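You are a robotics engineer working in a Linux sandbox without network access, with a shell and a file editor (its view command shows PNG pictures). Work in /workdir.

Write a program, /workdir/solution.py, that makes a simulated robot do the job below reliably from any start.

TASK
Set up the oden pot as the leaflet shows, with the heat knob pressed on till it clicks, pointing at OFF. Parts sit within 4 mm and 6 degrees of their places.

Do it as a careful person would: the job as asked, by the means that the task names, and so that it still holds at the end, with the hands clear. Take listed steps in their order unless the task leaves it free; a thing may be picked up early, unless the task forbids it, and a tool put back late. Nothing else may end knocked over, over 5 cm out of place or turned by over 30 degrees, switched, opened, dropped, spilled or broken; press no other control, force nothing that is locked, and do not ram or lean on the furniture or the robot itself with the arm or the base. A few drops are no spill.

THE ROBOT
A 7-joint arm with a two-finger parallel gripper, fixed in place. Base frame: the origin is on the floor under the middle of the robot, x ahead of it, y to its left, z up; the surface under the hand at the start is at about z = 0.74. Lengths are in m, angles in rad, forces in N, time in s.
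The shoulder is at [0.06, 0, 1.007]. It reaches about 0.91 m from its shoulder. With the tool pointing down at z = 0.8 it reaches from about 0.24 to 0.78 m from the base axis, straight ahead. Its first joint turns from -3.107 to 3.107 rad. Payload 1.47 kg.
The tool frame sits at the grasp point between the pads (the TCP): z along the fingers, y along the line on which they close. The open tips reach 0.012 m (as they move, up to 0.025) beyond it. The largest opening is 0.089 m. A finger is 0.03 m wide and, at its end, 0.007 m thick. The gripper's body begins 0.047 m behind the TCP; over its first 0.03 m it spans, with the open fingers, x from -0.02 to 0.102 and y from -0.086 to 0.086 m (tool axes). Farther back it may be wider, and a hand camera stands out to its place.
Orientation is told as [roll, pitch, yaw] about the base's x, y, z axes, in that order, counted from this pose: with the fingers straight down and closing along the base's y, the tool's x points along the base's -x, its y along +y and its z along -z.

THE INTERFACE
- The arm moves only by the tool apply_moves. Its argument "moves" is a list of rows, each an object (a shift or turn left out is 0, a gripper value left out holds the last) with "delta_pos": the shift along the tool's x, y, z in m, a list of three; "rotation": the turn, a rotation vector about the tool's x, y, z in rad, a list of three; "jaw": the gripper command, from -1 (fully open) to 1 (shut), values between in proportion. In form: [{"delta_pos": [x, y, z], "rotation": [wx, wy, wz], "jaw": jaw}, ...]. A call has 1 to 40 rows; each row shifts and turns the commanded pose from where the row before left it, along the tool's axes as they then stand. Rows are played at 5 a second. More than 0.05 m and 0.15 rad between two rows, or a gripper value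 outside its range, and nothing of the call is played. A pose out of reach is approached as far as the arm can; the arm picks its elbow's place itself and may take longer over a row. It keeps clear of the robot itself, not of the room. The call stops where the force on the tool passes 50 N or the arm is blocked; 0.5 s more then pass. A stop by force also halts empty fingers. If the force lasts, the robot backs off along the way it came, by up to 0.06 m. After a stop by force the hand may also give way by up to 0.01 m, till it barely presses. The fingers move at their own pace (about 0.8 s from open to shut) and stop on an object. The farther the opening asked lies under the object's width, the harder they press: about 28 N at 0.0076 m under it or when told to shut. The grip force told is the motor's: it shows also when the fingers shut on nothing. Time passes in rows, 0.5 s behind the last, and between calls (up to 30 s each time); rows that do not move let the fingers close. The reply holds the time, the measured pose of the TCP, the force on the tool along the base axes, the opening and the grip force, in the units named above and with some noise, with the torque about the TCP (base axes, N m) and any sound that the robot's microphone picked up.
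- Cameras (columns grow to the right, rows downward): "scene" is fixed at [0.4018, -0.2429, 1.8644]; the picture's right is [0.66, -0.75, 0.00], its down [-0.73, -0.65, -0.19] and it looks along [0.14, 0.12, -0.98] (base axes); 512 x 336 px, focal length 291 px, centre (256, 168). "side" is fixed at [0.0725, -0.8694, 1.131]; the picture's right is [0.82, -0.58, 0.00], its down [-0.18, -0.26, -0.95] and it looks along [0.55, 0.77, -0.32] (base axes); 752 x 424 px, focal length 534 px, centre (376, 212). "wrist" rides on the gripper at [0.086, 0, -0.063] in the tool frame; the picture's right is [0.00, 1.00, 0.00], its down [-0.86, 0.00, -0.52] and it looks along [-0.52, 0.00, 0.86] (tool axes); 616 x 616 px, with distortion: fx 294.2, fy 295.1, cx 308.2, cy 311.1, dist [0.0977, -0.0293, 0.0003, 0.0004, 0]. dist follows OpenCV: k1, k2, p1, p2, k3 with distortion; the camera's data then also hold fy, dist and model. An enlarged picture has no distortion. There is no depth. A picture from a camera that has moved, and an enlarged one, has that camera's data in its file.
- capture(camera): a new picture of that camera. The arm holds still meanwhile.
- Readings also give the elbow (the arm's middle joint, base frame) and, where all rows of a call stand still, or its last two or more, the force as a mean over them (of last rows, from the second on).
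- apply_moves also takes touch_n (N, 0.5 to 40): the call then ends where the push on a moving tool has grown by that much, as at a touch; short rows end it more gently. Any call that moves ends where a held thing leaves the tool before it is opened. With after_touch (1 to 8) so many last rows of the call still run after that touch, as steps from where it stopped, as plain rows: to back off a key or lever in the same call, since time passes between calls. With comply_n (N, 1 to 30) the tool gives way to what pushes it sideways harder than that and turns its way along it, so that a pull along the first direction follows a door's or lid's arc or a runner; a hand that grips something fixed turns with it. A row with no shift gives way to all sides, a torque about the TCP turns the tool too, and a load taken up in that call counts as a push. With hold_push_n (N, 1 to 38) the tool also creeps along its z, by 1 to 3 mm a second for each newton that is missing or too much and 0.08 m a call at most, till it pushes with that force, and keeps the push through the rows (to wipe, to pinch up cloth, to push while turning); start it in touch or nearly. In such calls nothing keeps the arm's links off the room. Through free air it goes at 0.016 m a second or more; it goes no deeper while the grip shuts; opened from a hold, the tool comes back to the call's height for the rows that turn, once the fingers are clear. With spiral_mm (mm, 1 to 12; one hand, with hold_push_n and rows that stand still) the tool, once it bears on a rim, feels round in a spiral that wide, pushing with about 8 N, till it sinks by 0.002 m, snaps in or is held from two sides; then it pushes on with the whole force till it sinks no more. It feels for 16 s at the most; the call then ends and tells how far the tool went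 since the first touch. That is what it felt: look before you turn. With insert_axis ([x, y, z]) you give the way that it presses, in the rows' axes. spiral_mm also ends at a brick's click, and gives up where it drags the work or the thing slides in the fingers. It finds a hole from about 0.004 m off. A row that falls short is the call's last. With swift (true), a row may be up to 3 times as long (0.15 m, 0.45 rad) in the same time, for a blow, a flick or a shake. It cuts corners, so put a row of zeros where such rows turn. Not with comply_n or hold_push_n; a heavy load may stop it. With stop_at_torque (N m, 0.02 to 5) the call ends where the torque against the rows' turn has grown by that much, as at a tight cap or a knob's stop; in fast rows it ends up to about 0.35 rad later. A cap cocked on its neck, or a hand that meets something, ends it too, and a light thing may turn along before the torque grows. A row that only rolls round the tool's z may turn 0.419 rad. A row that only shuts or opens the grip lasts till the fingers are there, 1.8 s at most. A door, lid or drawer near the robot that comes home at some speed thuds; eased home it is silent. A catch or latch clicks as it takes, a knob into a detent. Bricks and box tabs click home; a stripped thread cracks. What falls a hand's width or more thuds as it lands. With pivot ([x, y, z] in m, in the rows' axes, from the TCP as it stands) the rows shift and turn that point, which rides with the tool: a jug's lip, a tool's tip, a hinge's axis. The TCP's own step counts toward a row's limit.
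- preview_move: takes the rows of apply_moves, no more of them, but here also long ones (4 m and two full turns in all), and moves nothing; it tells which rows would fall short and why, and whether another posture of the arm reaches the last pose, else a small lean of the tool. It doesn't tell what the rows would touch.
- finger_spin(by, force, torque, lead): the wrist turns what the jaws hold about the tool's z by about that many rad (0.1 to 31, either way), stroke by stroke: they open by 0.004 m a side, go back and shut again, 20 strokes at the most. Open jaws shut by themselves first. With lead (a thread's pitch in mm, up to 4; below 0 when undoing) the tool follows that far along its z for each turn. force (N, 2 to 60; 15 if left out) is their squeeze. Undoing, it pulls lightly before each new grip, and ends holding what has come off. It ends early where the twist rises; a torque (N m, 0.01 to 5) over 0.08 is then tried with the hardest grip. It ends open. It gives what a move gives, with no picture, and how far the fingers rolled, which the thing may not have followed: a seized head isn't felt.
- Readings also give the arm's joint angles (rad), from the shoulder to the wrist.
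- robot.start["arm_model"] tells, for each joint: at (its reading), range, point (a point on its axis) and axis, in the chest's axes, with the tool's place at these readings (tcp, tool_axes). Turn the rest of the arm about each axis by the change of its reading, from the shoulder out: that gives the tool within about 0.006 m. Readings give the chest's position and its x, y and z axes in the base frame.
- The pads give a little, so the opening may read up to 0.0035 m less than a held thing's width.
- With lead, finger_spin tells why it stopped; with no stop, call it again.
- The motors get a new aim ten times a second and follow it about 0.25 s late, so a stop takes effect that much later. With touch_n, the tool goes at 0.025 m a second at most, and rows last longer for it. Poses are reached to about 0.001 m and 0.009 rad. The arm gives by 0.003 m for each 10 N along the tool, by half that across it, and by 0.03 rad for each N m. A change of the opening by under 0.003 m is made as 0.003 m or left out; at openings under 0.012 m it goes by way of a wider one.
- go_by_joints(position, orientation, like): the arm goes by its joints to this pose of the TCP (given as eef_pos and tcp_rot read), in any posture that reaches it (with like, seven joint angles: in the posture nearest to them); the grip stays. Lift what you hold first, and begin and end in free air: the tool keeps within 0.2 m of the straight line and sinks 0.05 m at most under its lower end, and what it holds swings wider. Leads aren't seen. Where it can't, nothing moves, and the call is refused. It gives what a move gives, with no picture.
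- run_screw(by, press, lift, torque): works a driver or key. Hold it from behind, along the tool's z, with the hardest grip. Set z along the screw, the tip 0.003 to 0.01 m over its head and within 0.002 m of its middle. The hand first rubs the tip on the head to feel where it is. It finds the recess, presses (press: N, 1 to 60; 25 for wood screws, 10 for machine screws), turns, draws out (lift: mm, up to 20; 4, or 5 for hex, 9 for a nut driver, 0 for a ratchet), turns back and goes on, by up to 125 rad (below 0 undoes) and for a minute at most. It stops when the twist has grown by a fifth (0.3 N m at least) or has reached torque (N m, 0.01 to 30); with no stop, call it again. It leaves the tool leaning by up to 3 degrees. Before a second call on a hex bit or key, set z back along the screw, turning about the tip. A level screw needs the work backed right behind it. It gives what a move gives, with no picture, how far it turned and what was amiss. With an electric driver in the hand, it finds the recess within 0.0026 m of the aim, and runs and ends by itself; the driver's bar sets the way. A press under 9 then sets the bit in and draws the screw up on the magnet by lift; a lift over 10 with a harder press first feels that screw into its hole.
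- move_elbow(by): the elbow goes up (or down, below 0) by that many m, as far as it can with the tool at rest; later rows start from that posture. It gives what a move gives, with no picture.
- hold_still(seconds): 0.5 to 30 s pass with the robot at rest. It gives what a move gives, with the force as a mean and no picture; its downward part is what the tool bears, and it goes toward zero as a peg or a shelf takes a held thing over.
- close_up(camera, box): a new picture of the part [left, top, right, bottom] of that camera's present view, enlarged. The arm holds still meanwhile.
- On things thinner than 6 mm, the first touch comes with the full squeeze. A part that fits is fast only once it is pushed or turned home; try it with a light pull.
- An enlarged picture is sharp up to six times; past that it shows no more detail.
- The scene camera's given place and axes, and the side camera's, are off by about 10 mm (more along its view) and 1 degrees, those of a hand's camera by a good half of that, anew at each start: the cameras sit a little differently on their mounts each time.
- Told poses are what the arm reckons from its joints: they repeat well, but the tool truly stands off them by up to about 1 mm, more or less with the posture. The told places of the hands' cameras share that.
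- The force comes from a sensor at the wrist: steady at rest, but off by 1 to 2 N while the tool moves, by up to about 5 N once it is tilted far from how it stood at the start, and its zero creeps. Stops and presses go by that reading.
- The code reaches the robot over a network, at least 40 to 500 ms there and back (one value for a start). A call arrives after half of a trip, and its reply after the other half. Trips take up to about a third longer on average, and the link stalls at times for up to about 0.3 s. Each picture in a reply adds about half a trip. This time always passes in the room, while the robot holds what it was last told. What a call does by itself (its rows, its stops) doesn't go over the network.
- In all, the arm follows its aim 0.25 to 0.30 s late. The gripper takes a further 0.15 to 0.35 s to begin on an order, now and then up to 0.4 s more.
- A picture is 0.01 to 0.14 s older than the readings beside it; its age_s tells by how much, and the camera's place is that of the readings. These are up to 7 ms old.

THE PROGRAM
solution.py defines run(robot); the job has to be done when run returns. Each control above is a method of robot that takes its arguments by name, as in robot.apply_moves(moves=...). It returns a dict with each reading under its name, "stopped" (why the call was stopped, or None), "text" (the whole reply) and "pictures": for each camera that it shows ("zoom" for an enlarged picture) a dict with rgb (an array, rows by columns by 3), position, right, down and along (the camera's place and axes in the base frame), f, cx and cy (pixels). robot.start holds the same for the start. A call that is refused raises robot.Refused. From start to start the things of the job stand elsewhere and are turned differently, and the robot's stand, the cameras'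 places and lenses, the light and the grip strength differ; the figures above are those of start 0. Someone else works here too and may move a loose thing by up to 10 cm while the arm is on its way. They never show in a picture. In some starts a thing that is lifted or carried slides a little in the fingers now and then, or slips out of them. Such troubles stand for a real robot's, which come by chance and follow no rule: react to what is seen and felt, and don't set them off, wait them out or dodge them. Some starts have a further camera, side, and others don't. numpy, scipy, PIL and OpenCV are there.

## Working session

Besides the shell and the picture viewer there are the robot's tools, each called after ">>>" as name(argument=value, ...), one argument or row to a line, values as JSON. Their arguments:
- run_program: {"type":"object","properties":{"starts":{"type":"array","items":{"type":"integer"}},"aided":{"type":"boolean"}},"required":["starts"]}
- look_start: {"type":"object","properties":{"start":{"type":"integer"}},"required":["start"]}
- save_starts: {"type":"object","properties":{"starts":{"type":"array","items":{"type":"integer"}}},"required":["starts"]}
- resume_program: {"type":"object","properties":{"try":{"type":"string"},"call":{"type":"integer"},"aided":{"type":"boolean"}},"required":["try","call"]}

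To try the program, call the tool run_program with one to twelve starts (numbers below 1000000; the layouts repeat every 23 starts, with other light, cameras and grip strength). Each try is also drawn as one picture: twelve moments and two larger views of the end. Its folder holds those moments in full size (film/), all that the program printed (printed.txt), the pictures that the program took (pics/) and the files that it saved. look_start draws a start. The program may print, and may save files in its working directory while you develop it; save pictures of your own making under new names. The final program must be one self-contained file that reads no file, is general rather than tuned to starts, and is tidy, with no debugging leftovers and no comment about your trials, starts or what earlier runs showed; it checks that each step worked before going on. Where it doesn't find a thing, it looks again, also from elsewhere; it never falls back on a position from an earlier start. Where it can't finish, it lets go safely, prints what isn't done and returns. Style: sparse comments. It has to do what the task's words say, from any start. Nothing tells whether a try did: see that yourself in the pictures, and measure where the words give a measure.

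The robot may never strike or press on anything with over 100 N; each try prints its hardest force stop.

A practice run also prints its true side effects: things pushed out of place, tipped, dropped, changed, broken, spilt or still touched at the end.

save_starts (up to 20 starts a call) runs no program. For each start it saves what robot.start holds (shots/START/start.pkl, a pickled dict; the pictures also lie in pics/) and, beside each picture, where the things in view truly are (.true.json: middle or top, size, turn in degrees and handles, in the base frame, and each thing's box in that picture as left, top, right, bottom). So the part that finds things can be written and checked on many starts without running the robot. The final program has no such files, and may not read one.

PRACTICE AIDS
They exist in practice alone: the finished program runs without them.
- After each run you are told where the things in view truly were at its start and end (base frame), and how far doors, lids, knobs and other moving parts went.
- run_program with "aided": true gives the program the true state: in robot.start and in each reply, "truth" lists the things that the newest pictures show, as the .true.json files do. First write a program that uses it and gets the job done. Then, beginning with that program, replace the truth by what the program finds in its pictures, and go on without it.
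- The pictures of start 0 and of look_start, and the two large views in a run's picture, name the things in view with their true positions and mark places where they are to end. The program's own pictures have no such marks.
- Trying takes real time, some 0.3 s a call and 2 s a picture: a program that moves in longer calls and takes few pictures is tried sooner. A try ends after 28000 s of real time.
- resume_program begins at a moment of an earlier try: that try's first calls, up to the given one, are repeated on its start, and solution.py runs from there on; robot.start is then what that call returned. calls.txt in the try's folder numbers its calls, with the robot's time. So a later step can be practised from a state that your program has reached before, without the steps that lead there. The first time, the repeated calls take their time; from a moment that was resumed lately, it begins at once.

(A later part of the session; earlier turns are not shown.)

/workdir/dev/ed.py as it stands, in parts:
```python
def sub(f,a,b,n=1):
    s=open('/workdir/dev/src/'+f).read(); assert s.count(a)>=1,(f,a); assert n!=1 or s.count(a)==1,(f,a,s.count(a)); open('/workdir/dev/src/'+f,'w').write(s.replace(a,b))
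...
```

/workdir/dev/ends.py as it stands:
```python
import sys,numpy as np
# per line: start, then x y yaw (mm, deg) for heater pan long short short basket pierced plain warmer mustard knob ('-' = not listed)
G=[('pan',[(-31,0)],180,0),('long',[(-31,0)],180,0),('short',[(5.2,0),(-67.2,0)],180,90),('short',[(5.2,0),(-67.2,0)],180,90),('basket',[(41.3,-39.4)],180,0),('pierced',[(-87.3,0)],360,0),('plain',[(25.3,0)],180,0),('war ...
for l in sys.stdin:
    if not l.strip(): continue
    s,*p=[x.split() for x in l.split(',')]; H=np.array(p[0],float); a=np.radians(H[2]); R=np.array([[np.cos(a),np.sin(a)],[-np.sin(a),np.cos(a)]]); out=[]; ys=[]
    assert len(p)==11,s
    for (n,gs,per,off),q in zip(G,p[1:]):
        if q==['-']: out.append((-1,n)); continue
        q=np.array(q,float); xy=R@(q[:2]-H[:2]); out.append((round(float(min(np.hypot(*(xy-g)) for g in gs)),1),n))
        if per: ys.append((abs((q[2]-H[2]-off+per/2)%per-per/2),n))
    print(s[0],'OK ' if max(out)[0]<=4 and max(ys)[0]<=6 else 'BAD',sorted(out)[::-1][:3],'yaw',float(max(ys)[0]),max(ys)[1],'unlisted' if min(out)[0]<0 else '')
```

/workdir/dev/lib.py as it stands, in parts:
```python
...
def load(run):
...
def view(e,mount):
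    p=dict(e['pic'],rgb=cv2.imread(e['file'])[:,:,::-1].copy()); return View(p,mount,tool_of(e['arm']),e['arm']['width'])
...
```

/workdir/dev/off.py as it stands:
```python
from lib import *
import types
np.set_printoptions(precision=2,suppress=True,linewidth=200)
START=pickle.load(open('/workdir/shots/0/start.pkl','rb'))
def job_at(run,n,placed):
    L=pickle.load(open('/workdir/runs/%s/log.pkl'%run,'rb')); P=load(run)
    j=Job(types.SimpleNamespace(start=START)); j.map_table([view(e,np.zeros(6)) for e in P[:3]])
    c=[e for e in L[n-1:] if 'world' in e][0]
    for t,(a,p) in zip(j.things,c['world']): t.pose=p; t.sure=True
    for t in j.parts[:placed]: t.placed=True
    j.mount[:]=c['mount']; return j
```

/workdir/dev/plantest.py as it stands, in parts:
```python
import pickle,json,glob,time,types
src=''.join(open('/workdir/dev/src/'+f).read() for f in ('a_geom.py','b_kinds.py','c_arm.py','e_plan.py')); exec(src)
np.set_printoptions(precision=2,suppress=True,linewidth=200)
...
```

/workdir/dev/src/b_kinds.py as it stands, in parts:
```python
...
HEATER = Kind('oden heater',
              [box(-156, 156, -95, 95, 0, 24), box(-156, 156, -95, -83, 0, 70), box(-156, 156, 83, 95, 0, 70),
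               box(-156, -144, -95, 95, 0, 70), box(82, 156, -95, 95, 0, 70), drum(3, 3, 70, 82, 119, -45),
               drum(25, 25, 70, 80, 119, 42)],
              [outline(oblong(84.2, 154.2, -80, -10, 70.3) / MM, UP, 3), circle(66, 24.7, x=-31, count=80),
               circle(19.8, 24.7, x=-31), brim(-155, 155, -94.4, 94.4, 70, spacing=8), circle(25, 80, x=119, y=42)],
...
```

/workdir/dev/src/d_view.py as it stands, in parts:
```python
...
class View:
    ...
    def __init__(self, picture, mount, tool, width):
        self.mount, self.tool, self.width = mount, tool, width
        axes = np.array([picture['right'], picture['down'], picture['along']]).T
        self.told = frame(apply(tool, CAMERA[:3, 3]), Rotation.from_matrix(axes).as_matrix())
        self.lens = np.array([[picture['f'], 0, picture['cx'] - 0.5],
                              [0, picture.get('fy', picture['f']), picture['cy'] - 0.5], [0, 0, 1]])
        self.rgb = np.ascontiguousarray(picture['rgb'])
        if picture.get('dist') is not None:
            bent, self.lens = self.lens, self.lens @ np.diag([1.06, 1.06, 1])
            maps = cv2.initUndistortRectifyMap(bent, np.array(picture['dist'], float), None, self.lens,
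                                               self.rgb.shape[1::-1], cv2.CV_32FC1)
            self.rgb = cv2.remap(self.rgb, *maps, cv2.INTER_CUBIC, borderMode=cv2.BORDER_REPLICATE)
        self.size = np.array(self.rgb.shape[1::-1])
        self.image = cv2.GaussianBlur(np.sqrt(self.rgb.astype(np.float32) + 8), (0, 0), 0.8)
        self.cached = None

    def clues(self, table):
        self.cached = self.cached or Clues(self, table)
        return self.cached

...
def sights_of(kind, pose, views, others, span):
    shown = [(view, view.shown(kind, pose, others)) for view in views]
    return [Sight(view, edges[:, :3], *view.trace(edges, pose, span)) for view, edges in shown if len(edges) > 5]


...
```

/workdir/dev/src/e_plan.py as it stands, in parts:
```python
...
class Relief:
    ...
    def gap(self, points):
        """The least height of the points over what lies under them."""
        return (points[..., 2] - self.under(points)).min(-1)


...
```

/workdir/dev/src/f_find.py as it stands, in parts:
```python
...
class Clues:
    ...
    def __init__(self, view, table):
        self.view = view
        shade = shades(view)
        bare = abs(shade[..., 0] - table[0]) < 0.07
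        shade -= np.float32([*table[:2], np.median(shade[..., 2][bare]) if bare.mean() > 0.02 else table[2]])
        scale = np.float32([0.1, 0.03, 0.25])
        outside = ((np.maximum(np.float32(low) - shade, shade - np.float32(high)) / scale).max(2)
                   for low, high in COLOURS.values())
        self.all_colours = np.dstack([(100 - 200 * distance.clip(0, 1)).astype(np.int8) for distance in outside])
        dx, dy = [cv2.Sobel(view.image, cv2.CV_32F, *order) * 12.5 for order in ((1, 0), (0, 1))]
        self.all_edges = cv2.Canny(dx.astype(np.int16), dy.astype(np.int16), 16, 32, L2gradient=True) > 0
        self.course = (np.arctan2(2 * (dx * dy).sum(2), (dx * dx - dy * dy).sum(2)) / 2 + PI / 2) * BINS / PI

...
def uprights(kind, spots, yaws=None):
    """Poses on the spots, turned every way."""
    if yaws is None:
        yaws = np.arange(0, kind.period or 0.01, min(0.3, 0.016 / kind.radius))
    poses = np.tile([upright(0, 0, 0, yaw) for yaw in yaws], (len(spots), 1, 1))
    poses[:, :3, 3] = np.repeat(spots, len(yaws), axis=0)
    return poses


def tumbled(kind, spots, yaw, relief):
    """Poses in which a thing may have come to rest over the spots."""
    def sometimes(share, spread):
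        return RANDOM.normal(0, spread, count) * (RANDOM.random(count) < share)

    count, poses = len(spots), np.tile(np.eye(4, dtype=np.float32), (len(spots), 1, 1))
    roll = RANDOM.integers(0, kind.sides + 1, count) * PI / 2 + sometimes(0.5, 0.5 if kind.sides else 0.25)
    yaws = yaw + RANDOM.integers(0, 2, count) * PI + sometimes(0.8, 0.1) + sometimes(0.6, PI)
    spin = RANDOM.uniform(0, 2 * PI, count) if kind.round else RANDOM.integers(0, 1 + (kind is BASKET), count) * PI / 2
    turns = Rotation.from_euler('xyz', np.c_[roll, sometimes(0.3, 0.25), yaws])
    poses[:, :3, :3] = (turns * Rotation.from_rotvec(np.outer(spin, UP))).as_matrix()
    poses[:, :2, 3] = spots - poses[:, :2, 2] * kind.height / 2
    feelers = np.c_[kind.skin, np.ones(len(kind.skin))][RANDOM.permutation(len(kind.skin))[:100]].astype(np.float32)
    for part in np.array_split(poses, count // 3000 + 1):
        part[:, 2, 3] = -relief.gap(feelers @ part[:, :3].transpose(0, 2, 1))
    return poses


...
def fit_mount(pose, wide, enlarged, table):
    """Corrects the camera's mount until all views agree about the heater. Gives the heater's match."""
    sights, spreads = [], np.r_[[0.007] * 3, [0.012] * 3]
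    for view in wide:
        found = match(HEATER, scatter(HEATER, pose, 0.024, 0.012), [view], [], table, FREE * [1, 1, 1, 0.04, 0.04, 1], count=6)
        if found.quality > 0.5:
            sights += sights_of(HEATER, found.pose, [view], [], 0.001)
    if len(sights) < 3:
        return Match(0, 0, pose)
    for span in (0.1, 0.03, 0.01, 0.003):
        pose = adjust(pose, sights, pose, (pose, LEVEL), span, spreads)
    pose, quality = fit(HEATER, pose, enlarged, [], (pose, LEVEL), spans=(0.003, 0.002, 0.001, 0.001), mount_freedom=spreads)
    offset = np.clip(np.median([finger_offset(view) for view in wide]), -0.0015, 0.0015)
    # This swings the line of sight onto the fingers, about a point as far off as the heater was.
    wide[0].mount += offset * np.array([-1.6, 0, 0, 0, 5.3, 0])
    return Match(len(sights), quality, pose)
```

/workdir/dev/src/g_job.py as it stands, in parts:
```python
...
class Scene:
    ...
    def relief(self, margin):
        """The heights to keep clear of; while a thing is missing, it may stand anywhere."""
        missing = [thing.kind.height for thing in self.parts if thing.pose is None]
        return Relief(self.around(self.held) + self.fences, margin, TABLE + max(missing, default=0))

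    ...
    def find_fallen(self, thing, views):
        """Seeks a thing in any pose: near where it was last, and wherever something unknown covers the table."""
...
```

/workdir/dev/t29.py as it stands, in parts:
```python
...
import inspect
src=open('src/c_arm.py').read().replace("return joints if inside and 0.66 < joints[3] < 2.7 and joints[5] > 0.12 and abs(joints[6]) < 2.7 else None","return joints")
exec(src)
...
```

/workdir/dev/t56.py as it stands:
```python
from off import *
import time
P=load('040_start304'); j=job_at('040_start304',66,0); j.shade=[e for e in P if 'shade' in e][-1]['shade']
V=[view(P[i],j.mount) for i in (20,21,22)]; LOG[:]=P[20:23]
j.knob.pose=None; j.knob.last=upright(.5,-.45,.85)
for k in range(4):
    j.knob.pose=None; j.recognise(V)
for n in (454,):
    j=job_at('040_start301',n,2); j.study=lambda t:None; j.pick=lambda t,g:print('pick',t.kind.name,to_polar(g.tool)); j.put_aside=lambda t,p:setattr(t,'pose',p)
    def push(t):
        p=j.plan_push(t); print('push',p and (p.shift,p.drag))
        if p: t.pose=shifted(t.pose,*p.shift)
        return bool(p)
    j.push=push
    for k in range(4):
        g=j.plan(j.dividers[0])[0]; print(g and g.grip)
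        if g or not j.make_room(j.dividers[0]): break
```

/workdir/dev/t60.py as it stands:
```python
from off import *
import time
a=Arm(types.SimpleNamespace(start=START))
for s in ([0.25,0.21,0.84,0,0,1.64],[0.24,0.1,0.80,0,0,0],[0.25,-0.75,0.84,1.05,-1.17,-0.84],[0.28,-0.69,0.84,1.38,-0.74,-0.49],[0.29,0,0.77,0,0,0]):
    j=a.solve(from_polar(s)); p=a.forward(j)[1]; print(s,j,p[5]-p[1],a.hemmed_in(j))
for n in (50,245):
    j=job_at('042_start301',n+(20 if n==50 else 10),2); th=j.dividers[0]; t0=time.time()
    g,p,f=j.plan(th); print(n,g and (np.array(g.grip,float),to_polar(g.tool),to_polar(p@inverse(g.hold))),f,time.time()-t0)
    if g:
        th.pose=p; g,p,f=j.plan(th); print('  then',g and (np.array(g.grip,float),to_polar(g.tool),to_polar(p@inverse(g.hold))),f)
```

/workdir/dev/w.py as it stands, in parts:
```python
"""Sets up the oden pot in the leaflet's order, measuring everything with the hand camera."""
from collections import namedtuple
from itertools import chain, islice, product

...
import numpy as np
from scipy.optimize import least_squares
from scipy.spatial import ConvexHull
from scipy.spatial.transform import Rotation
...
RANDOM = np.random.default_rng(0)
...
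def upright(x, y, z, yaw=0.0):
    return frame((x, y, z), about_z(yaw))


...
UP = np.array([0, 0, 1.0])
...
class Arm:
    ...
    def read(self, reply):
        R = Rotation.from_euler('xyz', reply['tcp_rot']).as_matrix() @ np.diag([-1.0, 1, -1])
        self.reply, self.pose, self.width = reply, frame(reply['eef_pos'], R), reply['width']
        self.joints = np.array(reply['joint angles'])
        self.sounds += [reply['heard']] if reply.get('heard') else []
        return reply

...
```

```bash
cd /workdir/dev; for r in 039_start293 039_start296 039_start300; do for s in sol_048.py w.py; do OMP_NUM_THREADS=1 OPENBLAS_NUM_THREADS=1 timeout 170 python replay.py $s $r | cut -c1-150 & done; wait; done
```

```text
['w.py', '039_start293'] (483, 484, 'd80b61b4', 'sake warmer, to be tried again: it has been moved\n')
['sol_048.py', '039_start293'] (483, 484, 'd80b61b4', 'sake warmer, to be tried again: it has been moved\n')
['w.py', '039_start296'] (414, 446, '9801de85', 'plain lid, to be tried again: the fingers did not close on it\n')
['sol_048.py', '039_start296'] (414, 446, '9801de85', 'plain lid, to be tried again: the fingers did not close on it as they should\n')
['w.py', '039_start300'] (482, 483, 'da2ebed3', 'heat knob, to be tried again: it has been moved\n')
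['sol_048.py', '039_start300'] (482, 483, 'da2ebed3', 'heat knob, to be tried again: it has been moved\n')
```

```bash
cd /workdir/dev; python t60.py | tail -4; timeout 400 python t56.py 2>&1 | tail -8 | cut -c1-200; python - <<'E'
import ast,builtins,symtable
text=open('/workdir/dev/w.py').read()
top=symtable.symtable(text,'w','exec'); names={s.get_name() for s in top.get_symbols() if s.is_assigned() or s.is_imported() or s.is_namespace()}
def walk(t):
    for s in t.get_symbols():
        if s.is_global() and s.is_referenced() and s.get_name() not in names and not hasattr(builtins,s.get_name()): print('undefined',t.get_name(),s.get_name())
    for c in t.get_children(): walk(c)
walk(top); print('names checked')
E
```

```text
50 (array([45.  ,  0.  ,  1.57, 27.7 , 56.  , 68.  ,  0.  ,  2.  , -1.57]), array([ 0.59, -0.1 ,  0.78,  0.12,  0.31, -0.39]), array([ 0.29, -0.6 ,  0.86,  0.  , -0.  , -0.38])) False 1.9998009204864502
  then (array([45.  ,  0.  ,  1.57, 30.  ,  3.  , 15.  ,  0.  ,  0.  ,  0.  ]), array([ 0.28, -0.69,  0.84,  1.51, -0.44, -0.29]), array([ 0.32, -0.08,  0.82, -0.  , -0.  ,  1.15])) True
245 (array([-96.  ,   0.  ,   1.57,  41.  ,   3.  ,  15.  ,   0.  ,   1.05,   0.  ]), array([ 0.39, -0.65,  0.84,  1.16, -0.57, -0.84]), array([ 0.32, -0.88,  0.84,  1.39,  0.74, -2.65])) False 3.100369453430176
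  then (array([-45.  ,   0.  ,   1.57,  30.  ,   3.  ,  15.  ,   0.  ,   0.  ,   0.  ]), array([ 0.27, -0.73,  0.84,  1.33, -0.83, -0.56]), array([ 0.32, -0.07,  0.82, -0.  , -0.  ,  1.14])) True
3/-1 heat knob: find fallen s0.55 q0.49 err [304.8 489.7  66.1] y-26.9 t55/90 <<<
None
push None
3/-1 sake warmer: aside [ 0.55 -0.29  0.74]
pick sake warmer [ 0.55 -0.19  0.86 -0.    0.   -0.  ]
None
push (array([ 0.02, -0.01,  0.  ]), True)
Grip(x=-45, y=0, across=1.5707963267948966, floor=27.7, width=56, opening=68, slack=0, rough=2, side=1.5707963267948966)
names checked
```

```bash
cd /workdir/dev; python final.py; cmp w.py ../solution.py && cp ../solution.py sol_049.py; grep -n "open(\|pickle\|truth\|note" ../solution.py | head
```

```text
2032 lines; longest 120 over 130: 0 over 120: 0
```

>>> run_program(
  starts=[319,320,321,322,323,324,325,326,327,328,329,330],
)

```text
start 319: the simulator could not run this start; take another

start 320: the simulator could not run this start; take another

start 321: the simulator could not run this start; take another

start 322: the simulator could not run this start; take another

start 323: the simulator could not run this start; take another

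start 324: the simulator could not run this start; take another

start 325: the simulator could not run this start; take another

start 326: the program ran to its end; ended at 824 s after 419 calls; force stops 0; side effects: none; picture: runs/049_start326/film.png
truly, at the start (base frame, m): oden heater middle [0.533, 0.009, 0.781], turned -92.0 degrees; inner pan middle [0.399, 0.314, 0.775], turned 106.0 degrees; long divider middle [0.716, 0.3, 0.778], turned -100.0 degrees; short divider middle [0.645, 0.312, 0.778], turned -100.0 degrees; short divider middle [0.681, 0.306, 0.778], turned -100.0 degrees; tofu basket middle [0.826, -0.388, 0.768], turned -174.0 degrees; pierced lid middle [0.351, -0.267, 0.758], turned 34.0 degrees; plain lid middle [0.738, -0.232, 0.758], turned -5.0 degrees; sake warmer middle [0.755, -0.018, 0.802], turned -65.0 degrees; mustard pot middle [0.475, -0.467, 0.767], turned -76.0 degrees; heat knob middle [0.448, -0.549, 0.75], turned -50.0 degrees; divider stand middle [0.679, 0.306, 0.752], turned -100.0 degrees
truly, at the end (base frame, m): oden heater middle [0.533, 0.009, 0.781], turned -92.0 degrees; inner pan middle [0.535, 0.039, 0.799], turned 88.0 degrees; long divider middle [0.535, 0.038, 0.796], turned -93.0 degrees; short divider middle [0.537, 0.074, 0.796], turned 178.0 degrees; short divider middle [0.533, 0.002, 0.796], turned 177.0 degrees; tofu basket middle [0.493, -0.032, 0.796], turned 88.0 degrees; pierced lid middle [0.537, 0.094, 0.847], turned -92.0 degrees; plain lid middle [0.532, -0.018, 0.847], turned 88.0 degrees; sake warmer middle [0.578, 0.109, 0.83], turned -47.0 degrees; mustard pot middle [0.571, -0.113, 0.837], turned -108.0 degrees; heat knob middle [0.484, -0.109, 0.821], turned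 -92.0 degrees

start 327: the simulator could not run this start; take another

start 328: the program ran to its end; ended at 653 s after 405 calls; force stops 0; side effects: none; picture: runs/049_start328/film.png
truly, at the start (base frame, m): oden heater middle [0.504, -0.062, 0.781], turned -9.0 degrees; inner pan middle [0.434, 0.267, 0.775], turned -22.0 degrees; long divider middle [0.739, 0.216, 0.778], turned -73.0 degrees; short divider middle [0.67, 0.195, 0.778], turned -73.0 degrees; short divider middle [0.705, 0.206, 0.778], turned -73.0 degrees; tofu basket middle [0.379, -0.504, 0.768], turned 105.0 degrees; pierced lid middle [0.345, -0.298, 0.758], turned 106.0 degrees; plain lid middle [0.605, -0.376, 0.758], turned -35.0 degrees; sake warmer middle [0.771, -0.353, 0.802], turned 97.0 degrees; mustard pot middle [0.593, -0.566, 0.767], turned -82.0 degrees; heat knob middle [0.474, -0.524, 0.75], turned 67.0 degrees
truly, at the end (base frame, m): oden heater middle [0.504, -0.062, 0.781], turned -9.0 degrees; inner pan middle [0.474, -0.057, 0.799], turned -9.0 degrees; long divider middle [0.475, -0.058, 0.796], turned 171.0 degrees; short divider middle [0.439, -0.051, 0.796], turned -99.0 degrees; short divider middle [0.51, -0.064, 0.796], turned -99.0 degrees; tofu basket middle [0.538, -0.107, 0.796], turned 171.0 degrees; pierced lid middle [0.42, -0.049, 0.847], turned -9.0 degrees; plain lid middle [0.529, -0.067, 0.847], turned -9.0 degrees; sake warmer middle [0.409, -0.007, 0.83], turned -159.0 degrees; mustard pot middle [0.628, -0.04, 0.837], turned -39.0 degrees; heat knob middle [0.614, -0.126, 0.821], turned -9.0 degrees

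start 329: the simulator could not run this start; take another

start 330: the program ran to its end; ended at 1114 s after 634 calls; force stops 0; side effects: none; picture: runs/049_start330/film.png
truly, at the start (base frame, m): oden heater middle [0.531, -0.038, 0.781], turned -160.0 degrees; inner pan middle [0.455, 0.245, 0.775], turned 8.0 degrees; long divider middle [0.737, 0.214, 0.778], turned -90.0 degrees; short divider middle [0.665, 0.214, 0.778], turned -90.0 degrees; short divider middle [0.701, 0.214, 0.778], turned -90.0 degrees; tofu basket middle [0.591, -0.469, 0.768], turned -146.0 degrees; pierced lid middle [0.534, -0.33, 0.758], turned 112.0 degrees; plain lid middle [0.808, -0.394, 0.758], turned 100.0 degrees; sake warmer middle [0.696, -0.228, 0.802], turned 6.0 degrees; mustard pot middle [0.699, -0.531, 0.767], turned -82.0 degrees; heat knob middle [0.349, -0.397, 0.75], turned 73.0 degrees
truly, at the end (base frame, m): oden heater middle [0.53, -0.039, 0.781], turned -160.0 degrees; inner pan middle [0.559, -0.028, 0.799], turned 20.0 degrees; long divider middle [0.559, -0.028, 0.796], turned -159.0 degrees; short divider middle [0.593, -0.014, 0.796], turned 110.0 degrees; short divider middle [0.526, -0.041, 0.796], turned 110.0 degrees; tofu basket middle [0.479, -0.014, 0.796], turned -160.0 degrees; pierced lid middle [0.612, -0.009, 0.847], turned -159.0 degrees; plain lid middle [0.507, -0.046, 0.847], turned -160.0 degrees; sake warmer middle [0.642, -0.041, 0.83], turned 18.0 degrees; mustard pot middle [0.432, -0.118, 0.837], turned -2.0 degrees; heat knob middle [0.403, -0.036, 0.821], turned -159.0 degrees
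long divider, to be tried again: it slipped out of the fingers
tofu basket, to be tried again: it has been moved
tofu basket, to be tried again: it has been moved
```

```bash
cd /workdir; ls -d runs/049*; for d in runs/049*; do echo $d $(ls $d | tr '\n' ' '); done; df -h /workdir /tmp | cat; du -sh runs; free -m; ps aux --sort=-%mem | head -5 | cut -c1-150; cd dev; python ends.py <<'E'
326,533 9 -92,535 39 88,535 38 -93,537 74 178,533 2 177,493 -32 88,537 94 -92,532 -18 88,578 109,571 -113,484 -109 -92
328,504 -62 -9,474 -57 -9,475 -58 171,439 -51 -99,510 -64 -99,538 -107 171,420 -49 -9,529 -67 -9,409 -7,628 -40,614 -126 -9
330,530 -39 -160,559 -28 20,559 -28 -159,593 -14 110,526 -41 110,479 -14 -160,612 -9 -159,507 -46 -160,642 -41,432 -118,403 -36 -159
E
```

```text
runs/049_start319
runs/049_start320
runs/049_start321
runs/049_start322
runs/049_start323
runs/049_start324
runs/049_start325
runs/049_start326
runs/049_start327
runs/049_start328
runs/049_start329
runs/049_start330
runs/049_start319 pics printed.txt solution.py
runs/049_start320 pics printed.txt solution.py
runs/049_start321 pics printed.txt solution.py
runs/049_start322 pics printed.txt solution.py
runs/049_start323 pics printed.txt solution.py
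runs/049_start324 pics printed.txt solution.py
runs/049_start325 pics printed.txt solution.py
runs/049_start326 calls.txt film film.png pics printed.txt solution.py
runs/049_start327 pics printed.txt solution.py
runs/049_start328 calls.txt film film.png pics printed.txt solution.py
runs/049_start329 pics printed.txt solution.py
runs/049_start330 calls.txt film film.png pics printed.txt solution.py
Filesystem      Size  Used Avail Use% Mounted on
/dev/vda        252G  9.2G   72G  12% /
/dev/vda        252G  9.2G   72G  12% /
7.7G	runs
               total        used        free      shared  buff/cache   available
Mem:            3984         342        3547          13         337        3642
Swap:              0           0           0
USER       PID %CPU %MEM    VSZ   RSS TTY      STAT START   TIME COMMAND
root         1  0.5  0.3  67396 15132 ?        S<Ll 04:59   4:59 /process_api --firecracker-init --addr 0.0.0.0:2024 --max-ws-buffer-size 32768 --bloc
agent    23418  0.0  0.1   7112  4232 ?        R    21:32   0:00 ps aux --sort=-%mem
agent      433  0.0  0.0   6052  3308 ?        Ss   04:59   0:01 bash /dev/fd/3
326 OK  [(3.0, 'warmer'), (2.7, 'short'), (2.4, 'pierced')] yaw 1.0 short 
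328 OK  [(2.3, 'pierced'), (1.8, 'long'), (1.5, 'short')] yaw 0.0 short 
330 OK  [(2.5, 'basket'), (2.0, 'short'), (1.8, 'plain')] yaw 1.0 pierced 
```

```bash
cd /workdir/dev; cp -r src src_049; cat > e1.py <<'E'
from ed import *
A,B,C,D,P,F,G='a_geom.py','b_kinds.py','c_arm.py','d_view.py','e_plan.py','f_find.py','g_job.py'
sub(A,"from scipy.optimize import least_squares\n","")
sub(F,"""    poses = np.tile([upright(0, 0, 0, yaw) for yaw in yaws], (len(spots), 1, 1))
    poses[:, :3, 3] = np.repeat(spots, len(yaws), axis=0)
    return poses
""","""    poses = np.tile(np.float32([upright(0, 0, 0, yaw) for yaw in yaws]), (len(spots), 1, 1, 1))
    poses[..., :3, 3] = spots[:, None]
    return poses.reshape(-1, 4, 4)
""")
sub(F,"""        if found.quality > 0.5:
            sights += sights_of(HEATER""","""        view.cached = None
        if found.quality > 0.5:
            sights += sights_of(HEATER""")
sub(D,"""        self.rgb = np.ascontiguousarray(picture['rgb'])
""","""        rgb = np.ascontiguousarray(picture['rgb'])
""")
sub(D,"""self.rgb.shape[1::-1], cv2.CV_32FC1)
            self.rgb = cv2.remap(self.rgb,""","""rgb.shape[1::-1], cv2.CV_32FC1)
            rgb = cv2.remap(rgb,""")
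sub(D,"np.array(self.rgb.shape","np.array(rgb.shape")
sub(D,"np.sqrt(self.rgb.astype","np.sqrt(rgb.astype")
sub(F,"""    turns = Rotation.from_euler('xyz', np.c_[roll, sometimes(0.3, 0.25), yaws])
    poses[:, :3, :3] = (turns * Rotation.from_rotvec(np.outer(spin, UP))).as_matrix()
    poses[:, :2, 3] = spots - poses[:, :2, 2] * kind.height / 2
    feelers = np.c_[kind.skin, np.ones(len(kind.skin))][RANDOM.permutation(len(kind.skin))[:100]].astype(np.float32)
    for part in np.array_split(poses, count // 3000 + 1):
        part[:, 2, 3] = -relief.gap(feelers @ part[:, :3].transpose(0, 2, 1))
""","""    angles = np.c_[roll, sometimes(0.3, 0.25), yaws]
    feelers = np.c_[kind.skin, np.ones(len(kind.skin))][RANDOM.permutation(len(kind.skin))[:100]].astype(np.float32)
    for part in [np.s_[first:first + 3000] for first in range(0, count, 3000)]:
        turns = Rotation.from_euler('xyz', angles[part]) * Rotation.from_rotvec(np.outer(spin[part], UP))
        poses[part, :3, :3] = turns.as_matrix()
        poses[part, :2, 3] = spots[part] - poses[part, :2, 2] * kind.height / 2
        poses[part, 2, 3] = -relief.gap(feelers @ poses[part, :3].transpose(0, 2, 1))
""")
E
python e1.py; grep -n "\.rgb" src/[a-g]*.py; python final.py w.py; python mem.py w.py 039_start293; cat > t61.py <<'E'
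from off import *
import re,tracemalloc
j=job_at('040_start301',3,0)
P=load('040_start301'); vs=[view(e,j.mount) for e in P[:3]]
for v in vs: v.clues(j.shade)
th=j.basket; th.last=upright(.5,-.4,.74); th.pose=None
tracemalloc.start(); f=j.find_fallen(th,vs); print(f[:2],f.pose[:3,3],tracemalloc.get_traced_memory()[1]/1e6)
E
python t61.py
```

```text
2033 lines; longest 120 over 130: 0 over 120: 0
(473, 484, '7541a24c', 'sake warmer, to be tried again: it has been moved\nsake warmer, to be tried again: the arm could not unwind\nsake warmer, to be tried again: the arm cou') 337 440
(np.float64(1.6887753631579392), np.float64(0.6381578947368421)) [ 0.53 -0.44  0.74] 74.807316loaded 92 92
View.__init__  rss 108 peak 111
View.__init__  rss 122 peak 122
Clues.__init__  rss 129 peak 146
Clues.__init__  rss 145 peak 158
Clues.__init__  rss 157 peak 170
uprights oden heater rss 203 peak 203
View.__init__  rss 213 peak 213
View.__init__  rss 222 peak 222
Clues.__init__  rss 244 peak 244
View.__init__  rss 254 peak 254
Clues.__init__  rss 271 peak 271
Clues.__init__  rss 284 peak 284
Clues.__init__  rss 300 peak 300
Clues.__init__  rss 313 peak 313
Clues.__init__  rss 325 peak 325
Clues.__init__  rss 337 peak 337
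View.__init__  rss 347 peak 347
Clues.__init__  rss 369 peak 369
Clues.__init__  rss 382 peak 382
Clues.__init__  rss 393 peak 393
Clues.__init__  rss 405 peak 405
View.__init__  rss 414 peak 414
Clues.__init__  rss 427 peak 427
Clues.__init__  rss 440 peak 440
```

```bash
cd /workdir/dev; cat > e1.py <<'E'
from ed import *
A,B,C,D,P,F,G='a_geom.py','b_kinds.py','c_arm.py','d_view.py','e_plan.py','f_find.py','g_job.py'
sub(A,"from collections import namedtuple\n","import weakref\nfrom collections import namedtuple\n")
sub(F,"        self.view = view\n","        self.view = weakref.proxy(view)\n")
E
python e1.py; grep -n "clues(" src/[a-g]*.py | cut -c1-170; python final.py w.py; python mem.py w.py 039_start293; python mem.py w.py 039_start291 2>&1 | tail -4; python t61.py
```

```text
src/d_view.py:30:    def clues(self, table):
src/f_find.py:208:    clues, loose = [view.clues(table).besides(others) for view in views], spreads > np.repeat([0.001, 0.015], 3)
src/g_job.py:153:        bare = np.any([view.clues(self.shade).besides([]).bareness(spots) > 0 for view in views], axis=0)
src/g_job.py:189:        bareness = np.array([view.clues(self.shade).besides(others).bareness(self.spots) for view in views])
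2034 lines; longest 120 over 130: 0 over 120: 0
(473, 484, '7541a24c', 'sake warmer, to be tried again: it has been moved\nsake warmer, to be tried again: the arm could not unwind\nsake warmer, to be tried again: the arm cou') 201 244
uprights oden heater rss 202 peak 202
Relief.__init__  rss 209 peak 209
Clues.__init__  rss 238 peak 238
(397, 436, 'f9e9c9cd', "sake warmer, to be tried again: stopped in row 16: the force on the tool changed by as much as was asked; the commanded pose now lies on the row's lin") 197 238
(np.float64(1.6887753631579392), np.float64(0.6381578947368421)) [ 0.53 -0.44  0.74] 74.807365loaded 93 93
View.__init__  rss 108 peak 111
View.__init__  rss 122 peak 122
Clues.__init__  rss 129 peak 146
Clues.__init__  rss 145 peak 158
Clues.__init__  rss 157 peak 170
uprights oden heater rss 203 peak 203
View.__init__  rss 213 peak 213
View.__init__  rss 222 peak 222
Clues.__init__  rss 244 peak 244
```

>>> run_program(
  starts=[342,343,344,345,346,347,348,349,350,351,352,353],
)

```text
start 342: the program ran to its end; ended at 672 s after 399 calls; force stops 0; side effects: none; picture: runs/050_start342/film.png
truly, at the start (base frame, m): oden heater middle [0.482, -0.109, 0.781], turned -92.0 degrees; inner pan middle [0.35, 0.195, 0.775], turned -96.0 degrees; long divider middle [0.66, 0.206, 0.778], turned -125.0 degrees; short divider middle [0.601, 0.247, 0.778], turned -125.0 degrees; short divider middle [0.631, 0.227, 0.778], turned -125.0 degrees; tofu basket middle [0.558, -0.5, 0.768], turned -59.0 degrees; pierced lid middle [0.403, -0.401, 0.758], turned -2.0 degrees; plain lid middle [0.702, -0.388, 0.758], turned -95.0 degrees; sake warmer middle [0.757, -0.145, 0.802], turned 67.0 degrees; mustard pot middle [0.665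, -0.542, 0.767], turned 109.0 degrees; heat knob middle [0.357, -0.544, 0.75], turned -22.0 degrees
truly, at the end (base frame, m): oden heater middle [0.482, -0.109, 0.781], turned -92.0 degrees; inner pan middle [0.483, -0.078, 0.799], turned 88.0 degrees; long divider middle [0.483, -0.078, 0.796], turned 89.0 degrees; short divider middle [0.484, -0.042, 0.796], turned 179.0 degrees; short divider middle [0.482, -0.114, 0.796], turned 179.0 degrees; tofu basket middle [0.441, -0.149, 0.796], turned -92.0 degrees; pierced lid middle [0.484, -0.022, 0.847], turned -92.0 degrees; plain lid middle [0.481, -0.134, 0.847], turned -92.0 degrees; sake warmer middle [0.524, -0.007, 0.83], turned 68.0 degrees; mustard pot middle [0.52, -0.228, 0.837], turned 66.0 degrees; heat knob middle [0.433, -0.226, 0.821], turned -93.0 degrees

start 343: the program ran to its end; ended at 748 s after 417 calls; force stops 0; side effects: none; picture: runs/050_start343/film.png
truly, at the start (base frame, m): oden heater middle [0.512, -0.111, 0.781], turned -87.0 degrees; inner pan middle [0.5, 0.187, 0.775], turned -88.0 degrees; long divider middle [0.734, 0.14, 0.778], turned -116.0 degrees; short divider middle [0.669, 0.172, 0.778], turned -116.0 degrees; short divider middle [0.702, 0.156, 0.778], turned -116.0 degrees; tofu basket middle [0.687, -0.558, 0.768], turned 131.0 degrees; pierced lid middle [0.396, -0.4, 0.758], turned -64.0 degrees; plain lid middle [0.62, -0.408, 0.758], turned 0.0 degrees; sake warmer middle [0.736, -0.158, 0.802], turned -24.0 degrees; mustard pot middle [0.741, -0.47, 0.767], turned -150.0 degrees; heat knob middle [0.5, -0.56, 0.75], turned -115.0 degrees
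truly, at the end (base frame, m): oden heater middle [0.512, -0.111, 0.781], turned -87.0 degrees; inner pan middle [0.511, -0.079, 0.799], turned 94.0 degrees; long divider middle [0.511, -0.079, 0.796], turned 94.0 degrees; short divider middle [0.509, -0.043, 0.796], turned -176.0 degrees; short divider middle [0.514, -0.116, 0.796], turned -176.0 degrees; tofu basket middle [0.476, -0.154, 0.796], turned 94.0 degrees; pierced lid middle [0.508, -0.023, 0.847], turned -86.0 degrees; plain lid middle [0.515, -0.135, 0.847], turned -87.0 degrees; sake warmer middle [0.547, -0.004, 0.83], turned -7.0 degrees; mustard pot middle [0.561, -0.226, 0.837], turned 162.0 degrees; heat knob middle [0.474, -0.232, 0.821], turned -87.0 degrees
inner pan, to be tried again: it has been moved

start 344: the program ran to its end; ended at 712 s after 465 calls; force stops 0; side effects: none; picture: runs/050_start344/film.png
truly, at the start (base frame, m): oden heater middle [0.517, -0.07, 0.781], turned 84.0 degrees; inner pan middle [0.404, 0.228, 0.775], turned -5.0 degrees; long divider middle [0.678, 0.221, 0.778], turned -88.0 degrees; short divider middle [0.606, 0.218, 0.778], turned -88.0 degrees; short divider middle [0.642, 0.22, 0.778], turned -88.0 degrees; tofu basket middle [0.601, -0.506, 0.768], turned 57.0 degrees; pierced lid middle [0.524, -0.342, 0.758], turned 9.0 degrees; plain lid middle [0.735, -0.31, 0.758], turned 84.0 degrees; sake warmer middle [0.718, -0.056, 0.802], turned 148.0 degrees; mustard pot middle [0.745, -0.501, 0.767], turned -86.0 degrees; heat knob middle [0.472, -0.471, 0.75], turned 154.0 degrees
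truly, at the end (base frame, m): oden heater middle [0.516, -0.071, 0.781], turned 84.0 degrees; inner pan middle [0.514, -0.101, 0.799], turned -95.0 degrees; long divider middle [0.514, -0.101, 0.796], turned 85.0 degrees; short divider middle [0.511, -0.137, 0.796], turned 175.0 degrees; short divider middle [0.517, -0.065, 0.796], turned 175.0 degrees; tofu basket middle [0.56, -0.032, 0.796], turned -95.0 degrees; pierced lid middle [0.508, -0.156, 0.847], turned 85.0 degrees; plain lid middle [0.518, -0.046, 0.847], turned 84.0 degrees; sake warmer middle [0.468, -0.17, 0.83], turned 138.0 degrees; mustard pot middle [0.487, 0.052, 0.837], turned 35.0 degrees; heat knob middle [0.572, 0.043, 0.821], turned 84.0 degrees

start 345: the program ran to its end; ended at 752 s after 494 calls; force stops 0; side effects: none; picture: runs/050_start345/film.png
truly, at the start (base frame, m): oden heater middle [0.483, -0.03, 0.781], turned 85.0 degrees; inner pan middle [0.429, 0.282, 0.775], turned -74.0 degrees; long divider middle [0.676, 0.324, 0.778], turned -77.0 degrees; short divider middle [0.606, 0.307, 0.778], turned -77.0 degrees; short divider middle [0.641, 0.316, 0.778], turned -77.0 degrees; tofu basket middle [0.606, -0.497, 0.768], turned -110.0 degrees; pierced lid middle [0.447, -0.307, 0.758], turned 62.0 degrees; plain lid middle [0.667, -0.28, 0.758], turned 180.0 degrees; sake warmer middle [0.726, 0.077, 0.802], turned 61.0 degrees; mustard pot middle [0.718, -0.478, 0.767], turned 167.0 degrees; heat knob middle [0.412, -0.455, 0.75], turned -60.0 degrees
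truly, at the end (base frame, m): oden heater middle [0.483, -0.03, 0.781], turned 85.0 degrees; inner pan middle [0.482, -0.06, 0.799], turned 85.0 degrees; long divider middle [0.482, -0.06, 0.796], turned 85.0 degrees; short divider middle [0.479, -0.096, 0.796], turned 175.0 degrees; short divider middle [0.484, -0.024, 0.796], turned 175.0 degrees; tofu basket middle [0.527, 0.009, 0.796], turned 85.0 degrees; pierced lid middle [0.476, -0.116, 0.847], turned 85.0 degrees; plain lid middle [0.486, -0.006, 0.847], turned -95.0 degrees; sake warmer middle [0.436, -0.129, 0.83], turned 19.0 degrees; mustard pot middle [0.452, 0.094, 0.837], turned -76.0 degrees; heat knob middle [0.539, 0.085, 0.821], turned 85.0 degrees
plain lid, to be tried again: it slipped out of the fingers
plain lid, to be tried again: it slipped out of the fingers
sake warmer, to be tried again: it slipped out of the fingers

start 346: the program ran to its end; ended at 702 s after 424 calls; force stops 0; side effects: none; picture: runs/050_start346/film.png
truly, at the start (base frame, m): oden heater middle [0.477, -0.058, 0.781], turned -171.0 degrees; inner pan middle [0.448, 0.254, 0.775], turned 148.0 degrees; long divider middle [0.704, 0.202, 0.778], turned -95.0 degrees; short divider middle [0.632, 0.209, 0.778], turned -95.0 degrees; short divider middle [0.668, 0.206, 0.778], turned -95.0 degrees; tofu basket middle [0.405, -0.477, 0.768], turned -35.0 degrees; pierced lid middle [0.393, -0.317, 0.758], turned 11.0 degrees; plain lid middle [0.667, -0.342, 0.758], turned -21.0 degrees; sake warmer middle [0.695, -0.109, 0.802], turned 95.0 degrees; mustard pot middle [0.693, -0.572, 0.767], turned 155.0 degrees; heat knob middle [0.614, -0.555, 0.75], turned 86.0 degrees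; divider stand middle [0.666, 0.206, 0.752], turned -95.0 degrees
truly, at the end (base frame, m): oden heater middle [0.477, -0.058, 0.781], turned -171.0 degrees; inner pan middle [0.508, -0.054, 0.799], turned -171.0 degrees; long divider middle [0.508, -0.053, 0.796], turned -171.0 degrees; short divider middle [0.544, -0.047, 0.796], turned 99.0 degrees; short divider middle [0.472, -0.06, 0.796], turned 99.0 degrees; tofu basket middle [0.432, -0.025, 0.796], turned 8.0 degrees; pierced lid middle [0.564, -0.045, 0.847], turned -171.0 degrees; plain lid middle [0.454, -0.063, 0.847], turned 9.0 degrees; sake warmer middle [0.586, -0.082, 0.83], turned 82.0 degrees; mustard pot middle [0.366, -0.118, 0.837], turned 167.0 degrees; heat knob middle [0.353, -0.032, 0.821], turned -172.0 degrees

start 347: the program ran to its end; ended at 700 s after 453 calls; force stops 0; side effects: none; picture: runs/050_start347/film.png
truly, at the start (base frame, m): oden heater middle [0.376, -0.037, 0.781], turned 61.0 degrees; inner pan middle [0.422, 0.324, 0.775], turned 99.0 degrees; long divider middle [0.662, 0.095, 0.778], turned -71.0 degrees; short divider middle [0.594, 0.072, 0.778], turned -71.0 degrees; short divider middle [0.628, 0.083, 0.778], turned -71.0 degrees; tofu basket middle [0.528, -0.424, 0.768], turned -92.0 degrees; pierced lid middle [0.366, -0.348, 0.758], turned 123.0 degrees; plain lid middle [0.695, -0.354, 0.758], turned 155.0 degrees; sake warmer middle [0.602, -0.102, 0.802], turned 159.0 degrees; mustard pot middle [0.673, -0.193, 0.767], turned -170.0 degrees; heat knob middle [0.483, -0.516, 0.75], turned 48.0 degrees; divider stand middle [0.626, 0.083, 0.752], turned -71.0 degrees
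truly, at the end (base frame, m): oden heater middle [0.376, -0.037, 0.781], turned 61.0 degrees; inner pan middle [0.361, -0.065, 0.799], turned 61.0 degrees; long divider middle [0.361, -0.065, 0.796], turned 61.0 degrees; short divider middle [0.343, -0.096, 0.796], turned 152.0 degrees; short divider middle [0.378, -0.034, 0.796], turned -29.0 degrees; tofu basket middle [0.431, -0.02, 0.796], turned 61.0 degrees; pierced lid middle [0.334, -0.114, 0.847], turned 61.0 degrees; plain lid middle [0.387, -0.017, 0.847], turned -118.0 degrees; sake warmer middle [0.292, -0.11, 0.83], turned 131.0 degrees; mustard pot middle [0.396, 0.088, 0.837], turned -99.0 degrees; heat knob middle [0.472, 0.046, 0.821], turned 61.0 degrees; divider stand middle [0.626, 0.083, 0.752], turned -71.0 degrees

start 348: the program ran to its end; ended at 677 s after 459 calls; force stops 0; side effects: none; picture: runs/050_start348/film.png
truly, at the start (base frame, m): oden heater middle [0.483, 0.099, 0.781], turned -86.0 degrees; inner pan middle [0.434, 0.428, 0.775], turned 44.0 degrees; long divider middle [0.72, 0.26, 0.778], turned -63.0 degrees; short divider middle [0.656, 0.227, 0.778], turned -63.0 degrees; short divider middle [0.688, 0.243, 0.778], turned -63.0 degrees; tofu basket middle [0.74, -0.257, 0.768], turned 66.0 degrees; pierced lid middle [0.347, -0.185, 0.758], turned 177.0 degrees; plain lid middle [0.614, -0.183, 0.758], turned 170.0 degrees; sake warmer middle [0.701, -0.038, 0.802], turned 48.0 degrees; mustard pot middle [0.575, -0.425, 0.767], turned 108.0 degrees; heat knob middle [0.636, -0.329, 0.75], turned 22.0 degrees; divider stand middle [0.686, 0.242, 0.752], turned -63.0 degrees
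truly, at the end (base frame, m): oden heater middle [0.483, 0.099, 0.781], turned -86.0 degrees; inner pan middle [0.481, 0.13, 0.799], turned 95.0 degrees; long divider middle [0.481, 0.131, 0.796], turned 95.0 degrees; short divider middle [0.477, 0.167, 0.796], turned 4.0 degrees; short divider middle [0.484, 0.094, 0.796], turned 4.0 degrees; tofu basket middle [0.446, 0.056, 0.796], turned -85.0 degrees; pierced lid middle [0.476, 0.187, 0.847], turned -85.0 degrees; plain lid middle [0.485, 0.075, 0.847], turned -85.0 degrees; sake warmer middle [0.515, 0.206, 0.83], turned 63.0 degrees; mustard pot middle [0.534, -0.017, 0.837], turned 103.0 degrees; heat knob middle [0.447, -0.024, 0.821], turned -86.0 degrees; divider stand middle [0.686, 0.242, 0.752], turned -63.0 degrees
plain lid, to be tried again: it slipped out of the fingers

start 349: the program ran to its end; ended at 571 s after 405 calls; force stops 0; side effects: none; picture: runs/050_start349/film.png
truly, at the start (base frame, m): oden heater middle [0.533, 0.009, 0.781], turned -92.0 degrees; inner pan middle [0.399, 0.315, 0.775], turned 106.0 degrees; long divider middle [0.716, 0.3, 0.778], turned -100.0 degrees; short divider middle [0.645, 0.312, 0.778], turned -100.0 degrees; short divider middle [0.68, 0.306, 0.778], turned -100.0 degrees; tofu basket middle [0.826, -0.387, 0.768], turned -174.0 degrees; pierced lid middle [0.351, -0.267, 0.758], turned 34.0 degrees; plain lid middle [0.738, -0.231, 0.758], turned -5.0 degrees; sake warmer middle [0.755, -0.018, 0.802], turned -65.0 degrees; mustard pot middle [0.476, -0.467, 0.767], turned -76.0 degrees; heat knob middle [0.448, -0.548, 0.75], turned -50.0 degrees; divider stand middle [0.678, 0.307, 0.752], turned -100.0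 degrees
truly, at the end (base frame, m): oden heater middle [0.533, 0.009, 0.781], turned -92.0 degrees; inner pan middle [0.535, 0.041, 0.799], turned 88.0 degrees; long divider middle [0.535, 0.041, 0.796], turned -92.0 degrees; short divider middle [0.536, 0.077, 0.796], turned 178.0 degrees; short divider middle [0.534, 0.004, 0.796], turned 178.0 degrees; tofu basket middle [0.494, -0.03, 0.796], turned 88.0 degrees; pierced lid middle [0.537, 0.097, 0.847], turned -91.0 degrees; plain lid middle [0.533, -0.015, 0.847], turned 88.0 degrees; sake warmer middle [0.577, 0.112, 0.83], turned -57.0 degrees; mustard pot middle [0.572, -0.111, 0.837], turned -103.0 degrees; heat knob middle [0.484, -0.109, 0.821], turned -92.0 degrees

start 350: the program ran to its end; ended at 909 s after 540 calls; force stops 0; side effects: none; picture: runs/050_start350/film.png
truly, at the start (base frame, m): oden heater middle [0.545, -0.113, 0.781], turned -89.0 degrees; inner pan middle [0.398, 0.189, 0.775], turned -23.0 degrees; long divider middle [0.723, 0.219, 0.778], turned -60.0 degrees; short divider middle [0.661, 0.183, 0.778], turned -60.0 degrees; short divider middle [0.692, 0.201, 0.778], turned -60.0 degrees; tofu basket middle [0.652, -0.635, 0.768], turned 69.0 degrees; pierced lid middle [0.557, -0.378, 0.758], turned 11.0 degrees; plain lid middle [0.731, -0.297, 0.758], turned 1.0 degrees; sake warmer middle [0.723, -0.162, 0.802], turned 11.0 degrees; mustard pot middle [0.673, -0.528, 0.767], turned 118.0 degrees; heat knob middle [0.567, -0.509, 0.75], turned 17.0 degrees
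truly, at the end (base frame, m): oden heater middle [0.545, -0.113, 0.781], turned -89.0 degrees; inner pan middle [0.543, -0.082, 0.799], turned -89.0 degrees; long divider middle [0.544, -0.082, 0.796], turned -89.0 degrees; short divider middle [0.543, -0.045, 0.796], turned 1.0 degrees; short divider middle [0.544, -0.117, 0.796], turned 1.0 degrees; tofu basket middle [0.506, -0.156, 0.796], turned 91.0 degrees; pierced lid middle [0.544, -0.026, 0.847], turned -89.0 degrees; plain lid middle [0.545, -0.137, 0.847], turned -89.0 degrees; sake warmer middle [0.583, -0.009, 0.83], turned 14.0 degrees; mustard pot middle [0.589, -0.231, 0.837], turned 76.0 degrees; heat knob middle [0.502, -0.233, 0.821], turned -89.0 degrees; leaflet middle [0.918, -0.144, 0.873], turned -93.0 degrees
short divider, to be tried again: it slipped out of the fingers
plain lid, to be tried again: it slipped out of the fingers
plain lid, to be tried again: it slipped out of the fingers

start 351: the program ran to its end; ended at 2319 s after 1070 calls; force stops 0; side effects: none; picture: runs/050_start351/film.png
truly, at the start (base frame, m): oden heater middle [0.504, -0.062, 0.781], turned -9.0 degrees; inner pan middle [0.434, 0.267, 0.775], turned -22.0 degrees; long divider middle [0.739, 0.216, 0.778], turned -73.0 degrees; short divider middle [0.67, 0.195, 0.778], turned -73.0 degrees; short divider middle [0.705, 0.206, 0.778], turned -73.0 degrees; tofu basket middle [0.379, -0.504, 0.768], turned 105.0 degrees; pierced lid middle [0.345, -0.298, 0.758], turned 106.0 degrees; plain lid middle [0.605, -0.376, 0.758], turned -35.0 degrees; sake warmer middle [0.771, -0.353, 0.802], turned 97.0 degrees; mustard pot middle [0.593, -0.566, 0.767], turned -82.0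 degrees; heat knob middle [0.474, -0.524, 0.75], turned 67.0 degrees
truly, at the end (base frame, m): oden heater middle [0.504, -0.062, 0.781], turned -9.0 degrees; inner pan middle [0.473, -0.056, 0.799], turned -9.0 degrees; long divider middle [0.473, -0.056, 0.796], turned 171.0 degrees; short divider middle [0.438, -0.05, 0.796], turned 81.0 degrees; short divider middle [0.508, -0.062, 0.796], turned -99.0 degrees; tofu basket middle [0.538, -0.107, 0.796], turned 171.0 degrees; pierced lid middle [0.418, -0.048, 0.847], turned -9.0 degrees; plain lid middle [0.528, -0.066, 0.847], turned -9.0 degrees; sake warmer middle [0.91, -0.354, 0.764], turned 47.0 degrees; mustard pot middle [0.593, -0.566, 0.767], turned -82.0 degrees; heat knob middle [0.614, -0.125, 0.821], turned -9.0 degrees; leaflet middle [0.905, -0.049, 0.873], turned -88.0 degrees
inner pan, to be tried again: it slipped out of the fingers
short divider, to be tried again: it slipped out of the fingers
sake warmer, to be tried again: it slipped out of the fingers
sake warmer, to be tried again: the hand cannot get at it
not done (the sake warmer would not go into its place): sake warmer, mustard pot

start 352: the program ran to its end; ended at 606 s after 396 calls; force stops 0; side effects: none; picture: runs/050_start352/film.png
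truly, at the start (base frame, m): oden heater middle [0.505, 0.008, 0.781], turned 80.0 degrees; inner pan middle [0.425, 0.366, 0.775], turned 83.0 degrees; long divider middle [0.72, 0.316, 0.778], turned -56.0 degrees; short divider middle [0.66, 0.275, 0.778], turned -56.0 degrees; short divider middle [0.69, 0.295, 0.778], turned -56.0 degrees; tofu basket middle [0.351, -0.225, 0.768], turned 88.0 degrees; pierced lid middle [0.506, -0.282, 0.758], turned 3.0 degrees; plain lid middle [0.662, -0.301, 0.758], turned -10.0 degrees; sake warmer middle [0.693, -0.09, 0.802], turned -144.0 degrees; mustard pot middle [0.78, -0.489, 0.767], turned 35.0 degrees; heat knob middle [0.511, -0.518, 0.75], turned 175.0 degrees; divider stand middle [0.688, 0.294, 0.752], turned -56.0 degrees
truly, at the end (base frame, m): oden heater middle [0.505, 0.008, 0.781], turned 80.0 degrees; inner pan middle [0.5, -0.022, 0.799], turned 80.0 degrees; long divider middle [0.5, -0.022, 0.796], turned 80.0 degrees; short divider middle [0.493, -0.058, 0.796], turned -10.0 degrees; short divider middle [0.506, 0.014, 0.796], turned -10.0 degrees; tofu basket middle [0.552, 0.043, 0.796], turned -100.0 degrees; pierced lid middle [0.491, -0.076, 0.847], turned 80.0 degrees; plain lid middle [0.51, 0.033, 0.847], turned 80.0 degrees; sake warmer middle [0.45, -0.087, 0.83], turned -138.0 degrees; mustard pot middle [0.484, 0.134, 0.837], turned 158.0 degrees; heat knob middle [0.57, 0.118, 0.821], turned 80.0 degrees; leaflet middle [0.859, -0.025, 0.873], turned -88.0 degrees

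start 353: the program ran to its end; ended at 805 s after 549 calls; force stops 0; side effects: none; picture: runs/050_start353/film.png
truly, at the start (base frame, m): oden heater middle [0.531, -0.038, 0.781], turned -160.0 degrees; inner pan middle [0.455, 0.245, 0.775], turned 8.0 degrees; long divider middle [0.737, 0.214, 0.778], turned -90.0 degrees; short divider middle [0.665, 0.214, 0.778], turned -90.0 degrees; short divider middle [0.701, 0.214, 0.778], turned -90.0 degrees; tofu basket middle [0.591, -0.469, 0.768], turned -146.0 degrees; pierced lid middle [0.534, -0.33, 0.758], turned 112.0 degrees; plain lid middle [0.808, -0.394, 0.758], turned 100.0 degrees; sake warmer middle [0.696, -0.228, 0.802], turned 6.0 degrees; mustard pot middle [0.699, -0.531, 0.767], turned -82.0 degrees; heat knob middle [0.349, -0.397, 0.75], turned 73.0 degrees
truly, at the end (base frame, m): oden heater middle [0.531, -0.038, 0.781], turned -160.0 degrees; inner pan middle [0.561, -0.028, 0.799], turned 19.0 degrees; long divider middle [0.561, -0.028, 0.796], turned -160.0 degrees; short divider middle [0.595, -0.016, 0.796], turned 110.0 degrees; short divider middle [0.528, -0.041, 0.796], turned 109.0 degrees; tofu basket middle [0.48, -0.016, 0.796], turned -161.0 degrees; pierced lid middle [0.614, -0.009, 0.847], turned -161.0 degrees; plain lid middle [0.508, -0.047, 0.847], turned -160.0 degrees; sake warmer middle [0.643, -0.041, 0.83], turned 14.0 degrees; mustard pot middle [0.433, -0.118, 0.837], turned -42.0 degrees; heat knob middle [0.404, -0.036, 0.821], turned -161.0 degrees
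inner pan, to be tried again: it slipped out of the fingers
plain lid, to be tried again: it slipped out of the fingers
```

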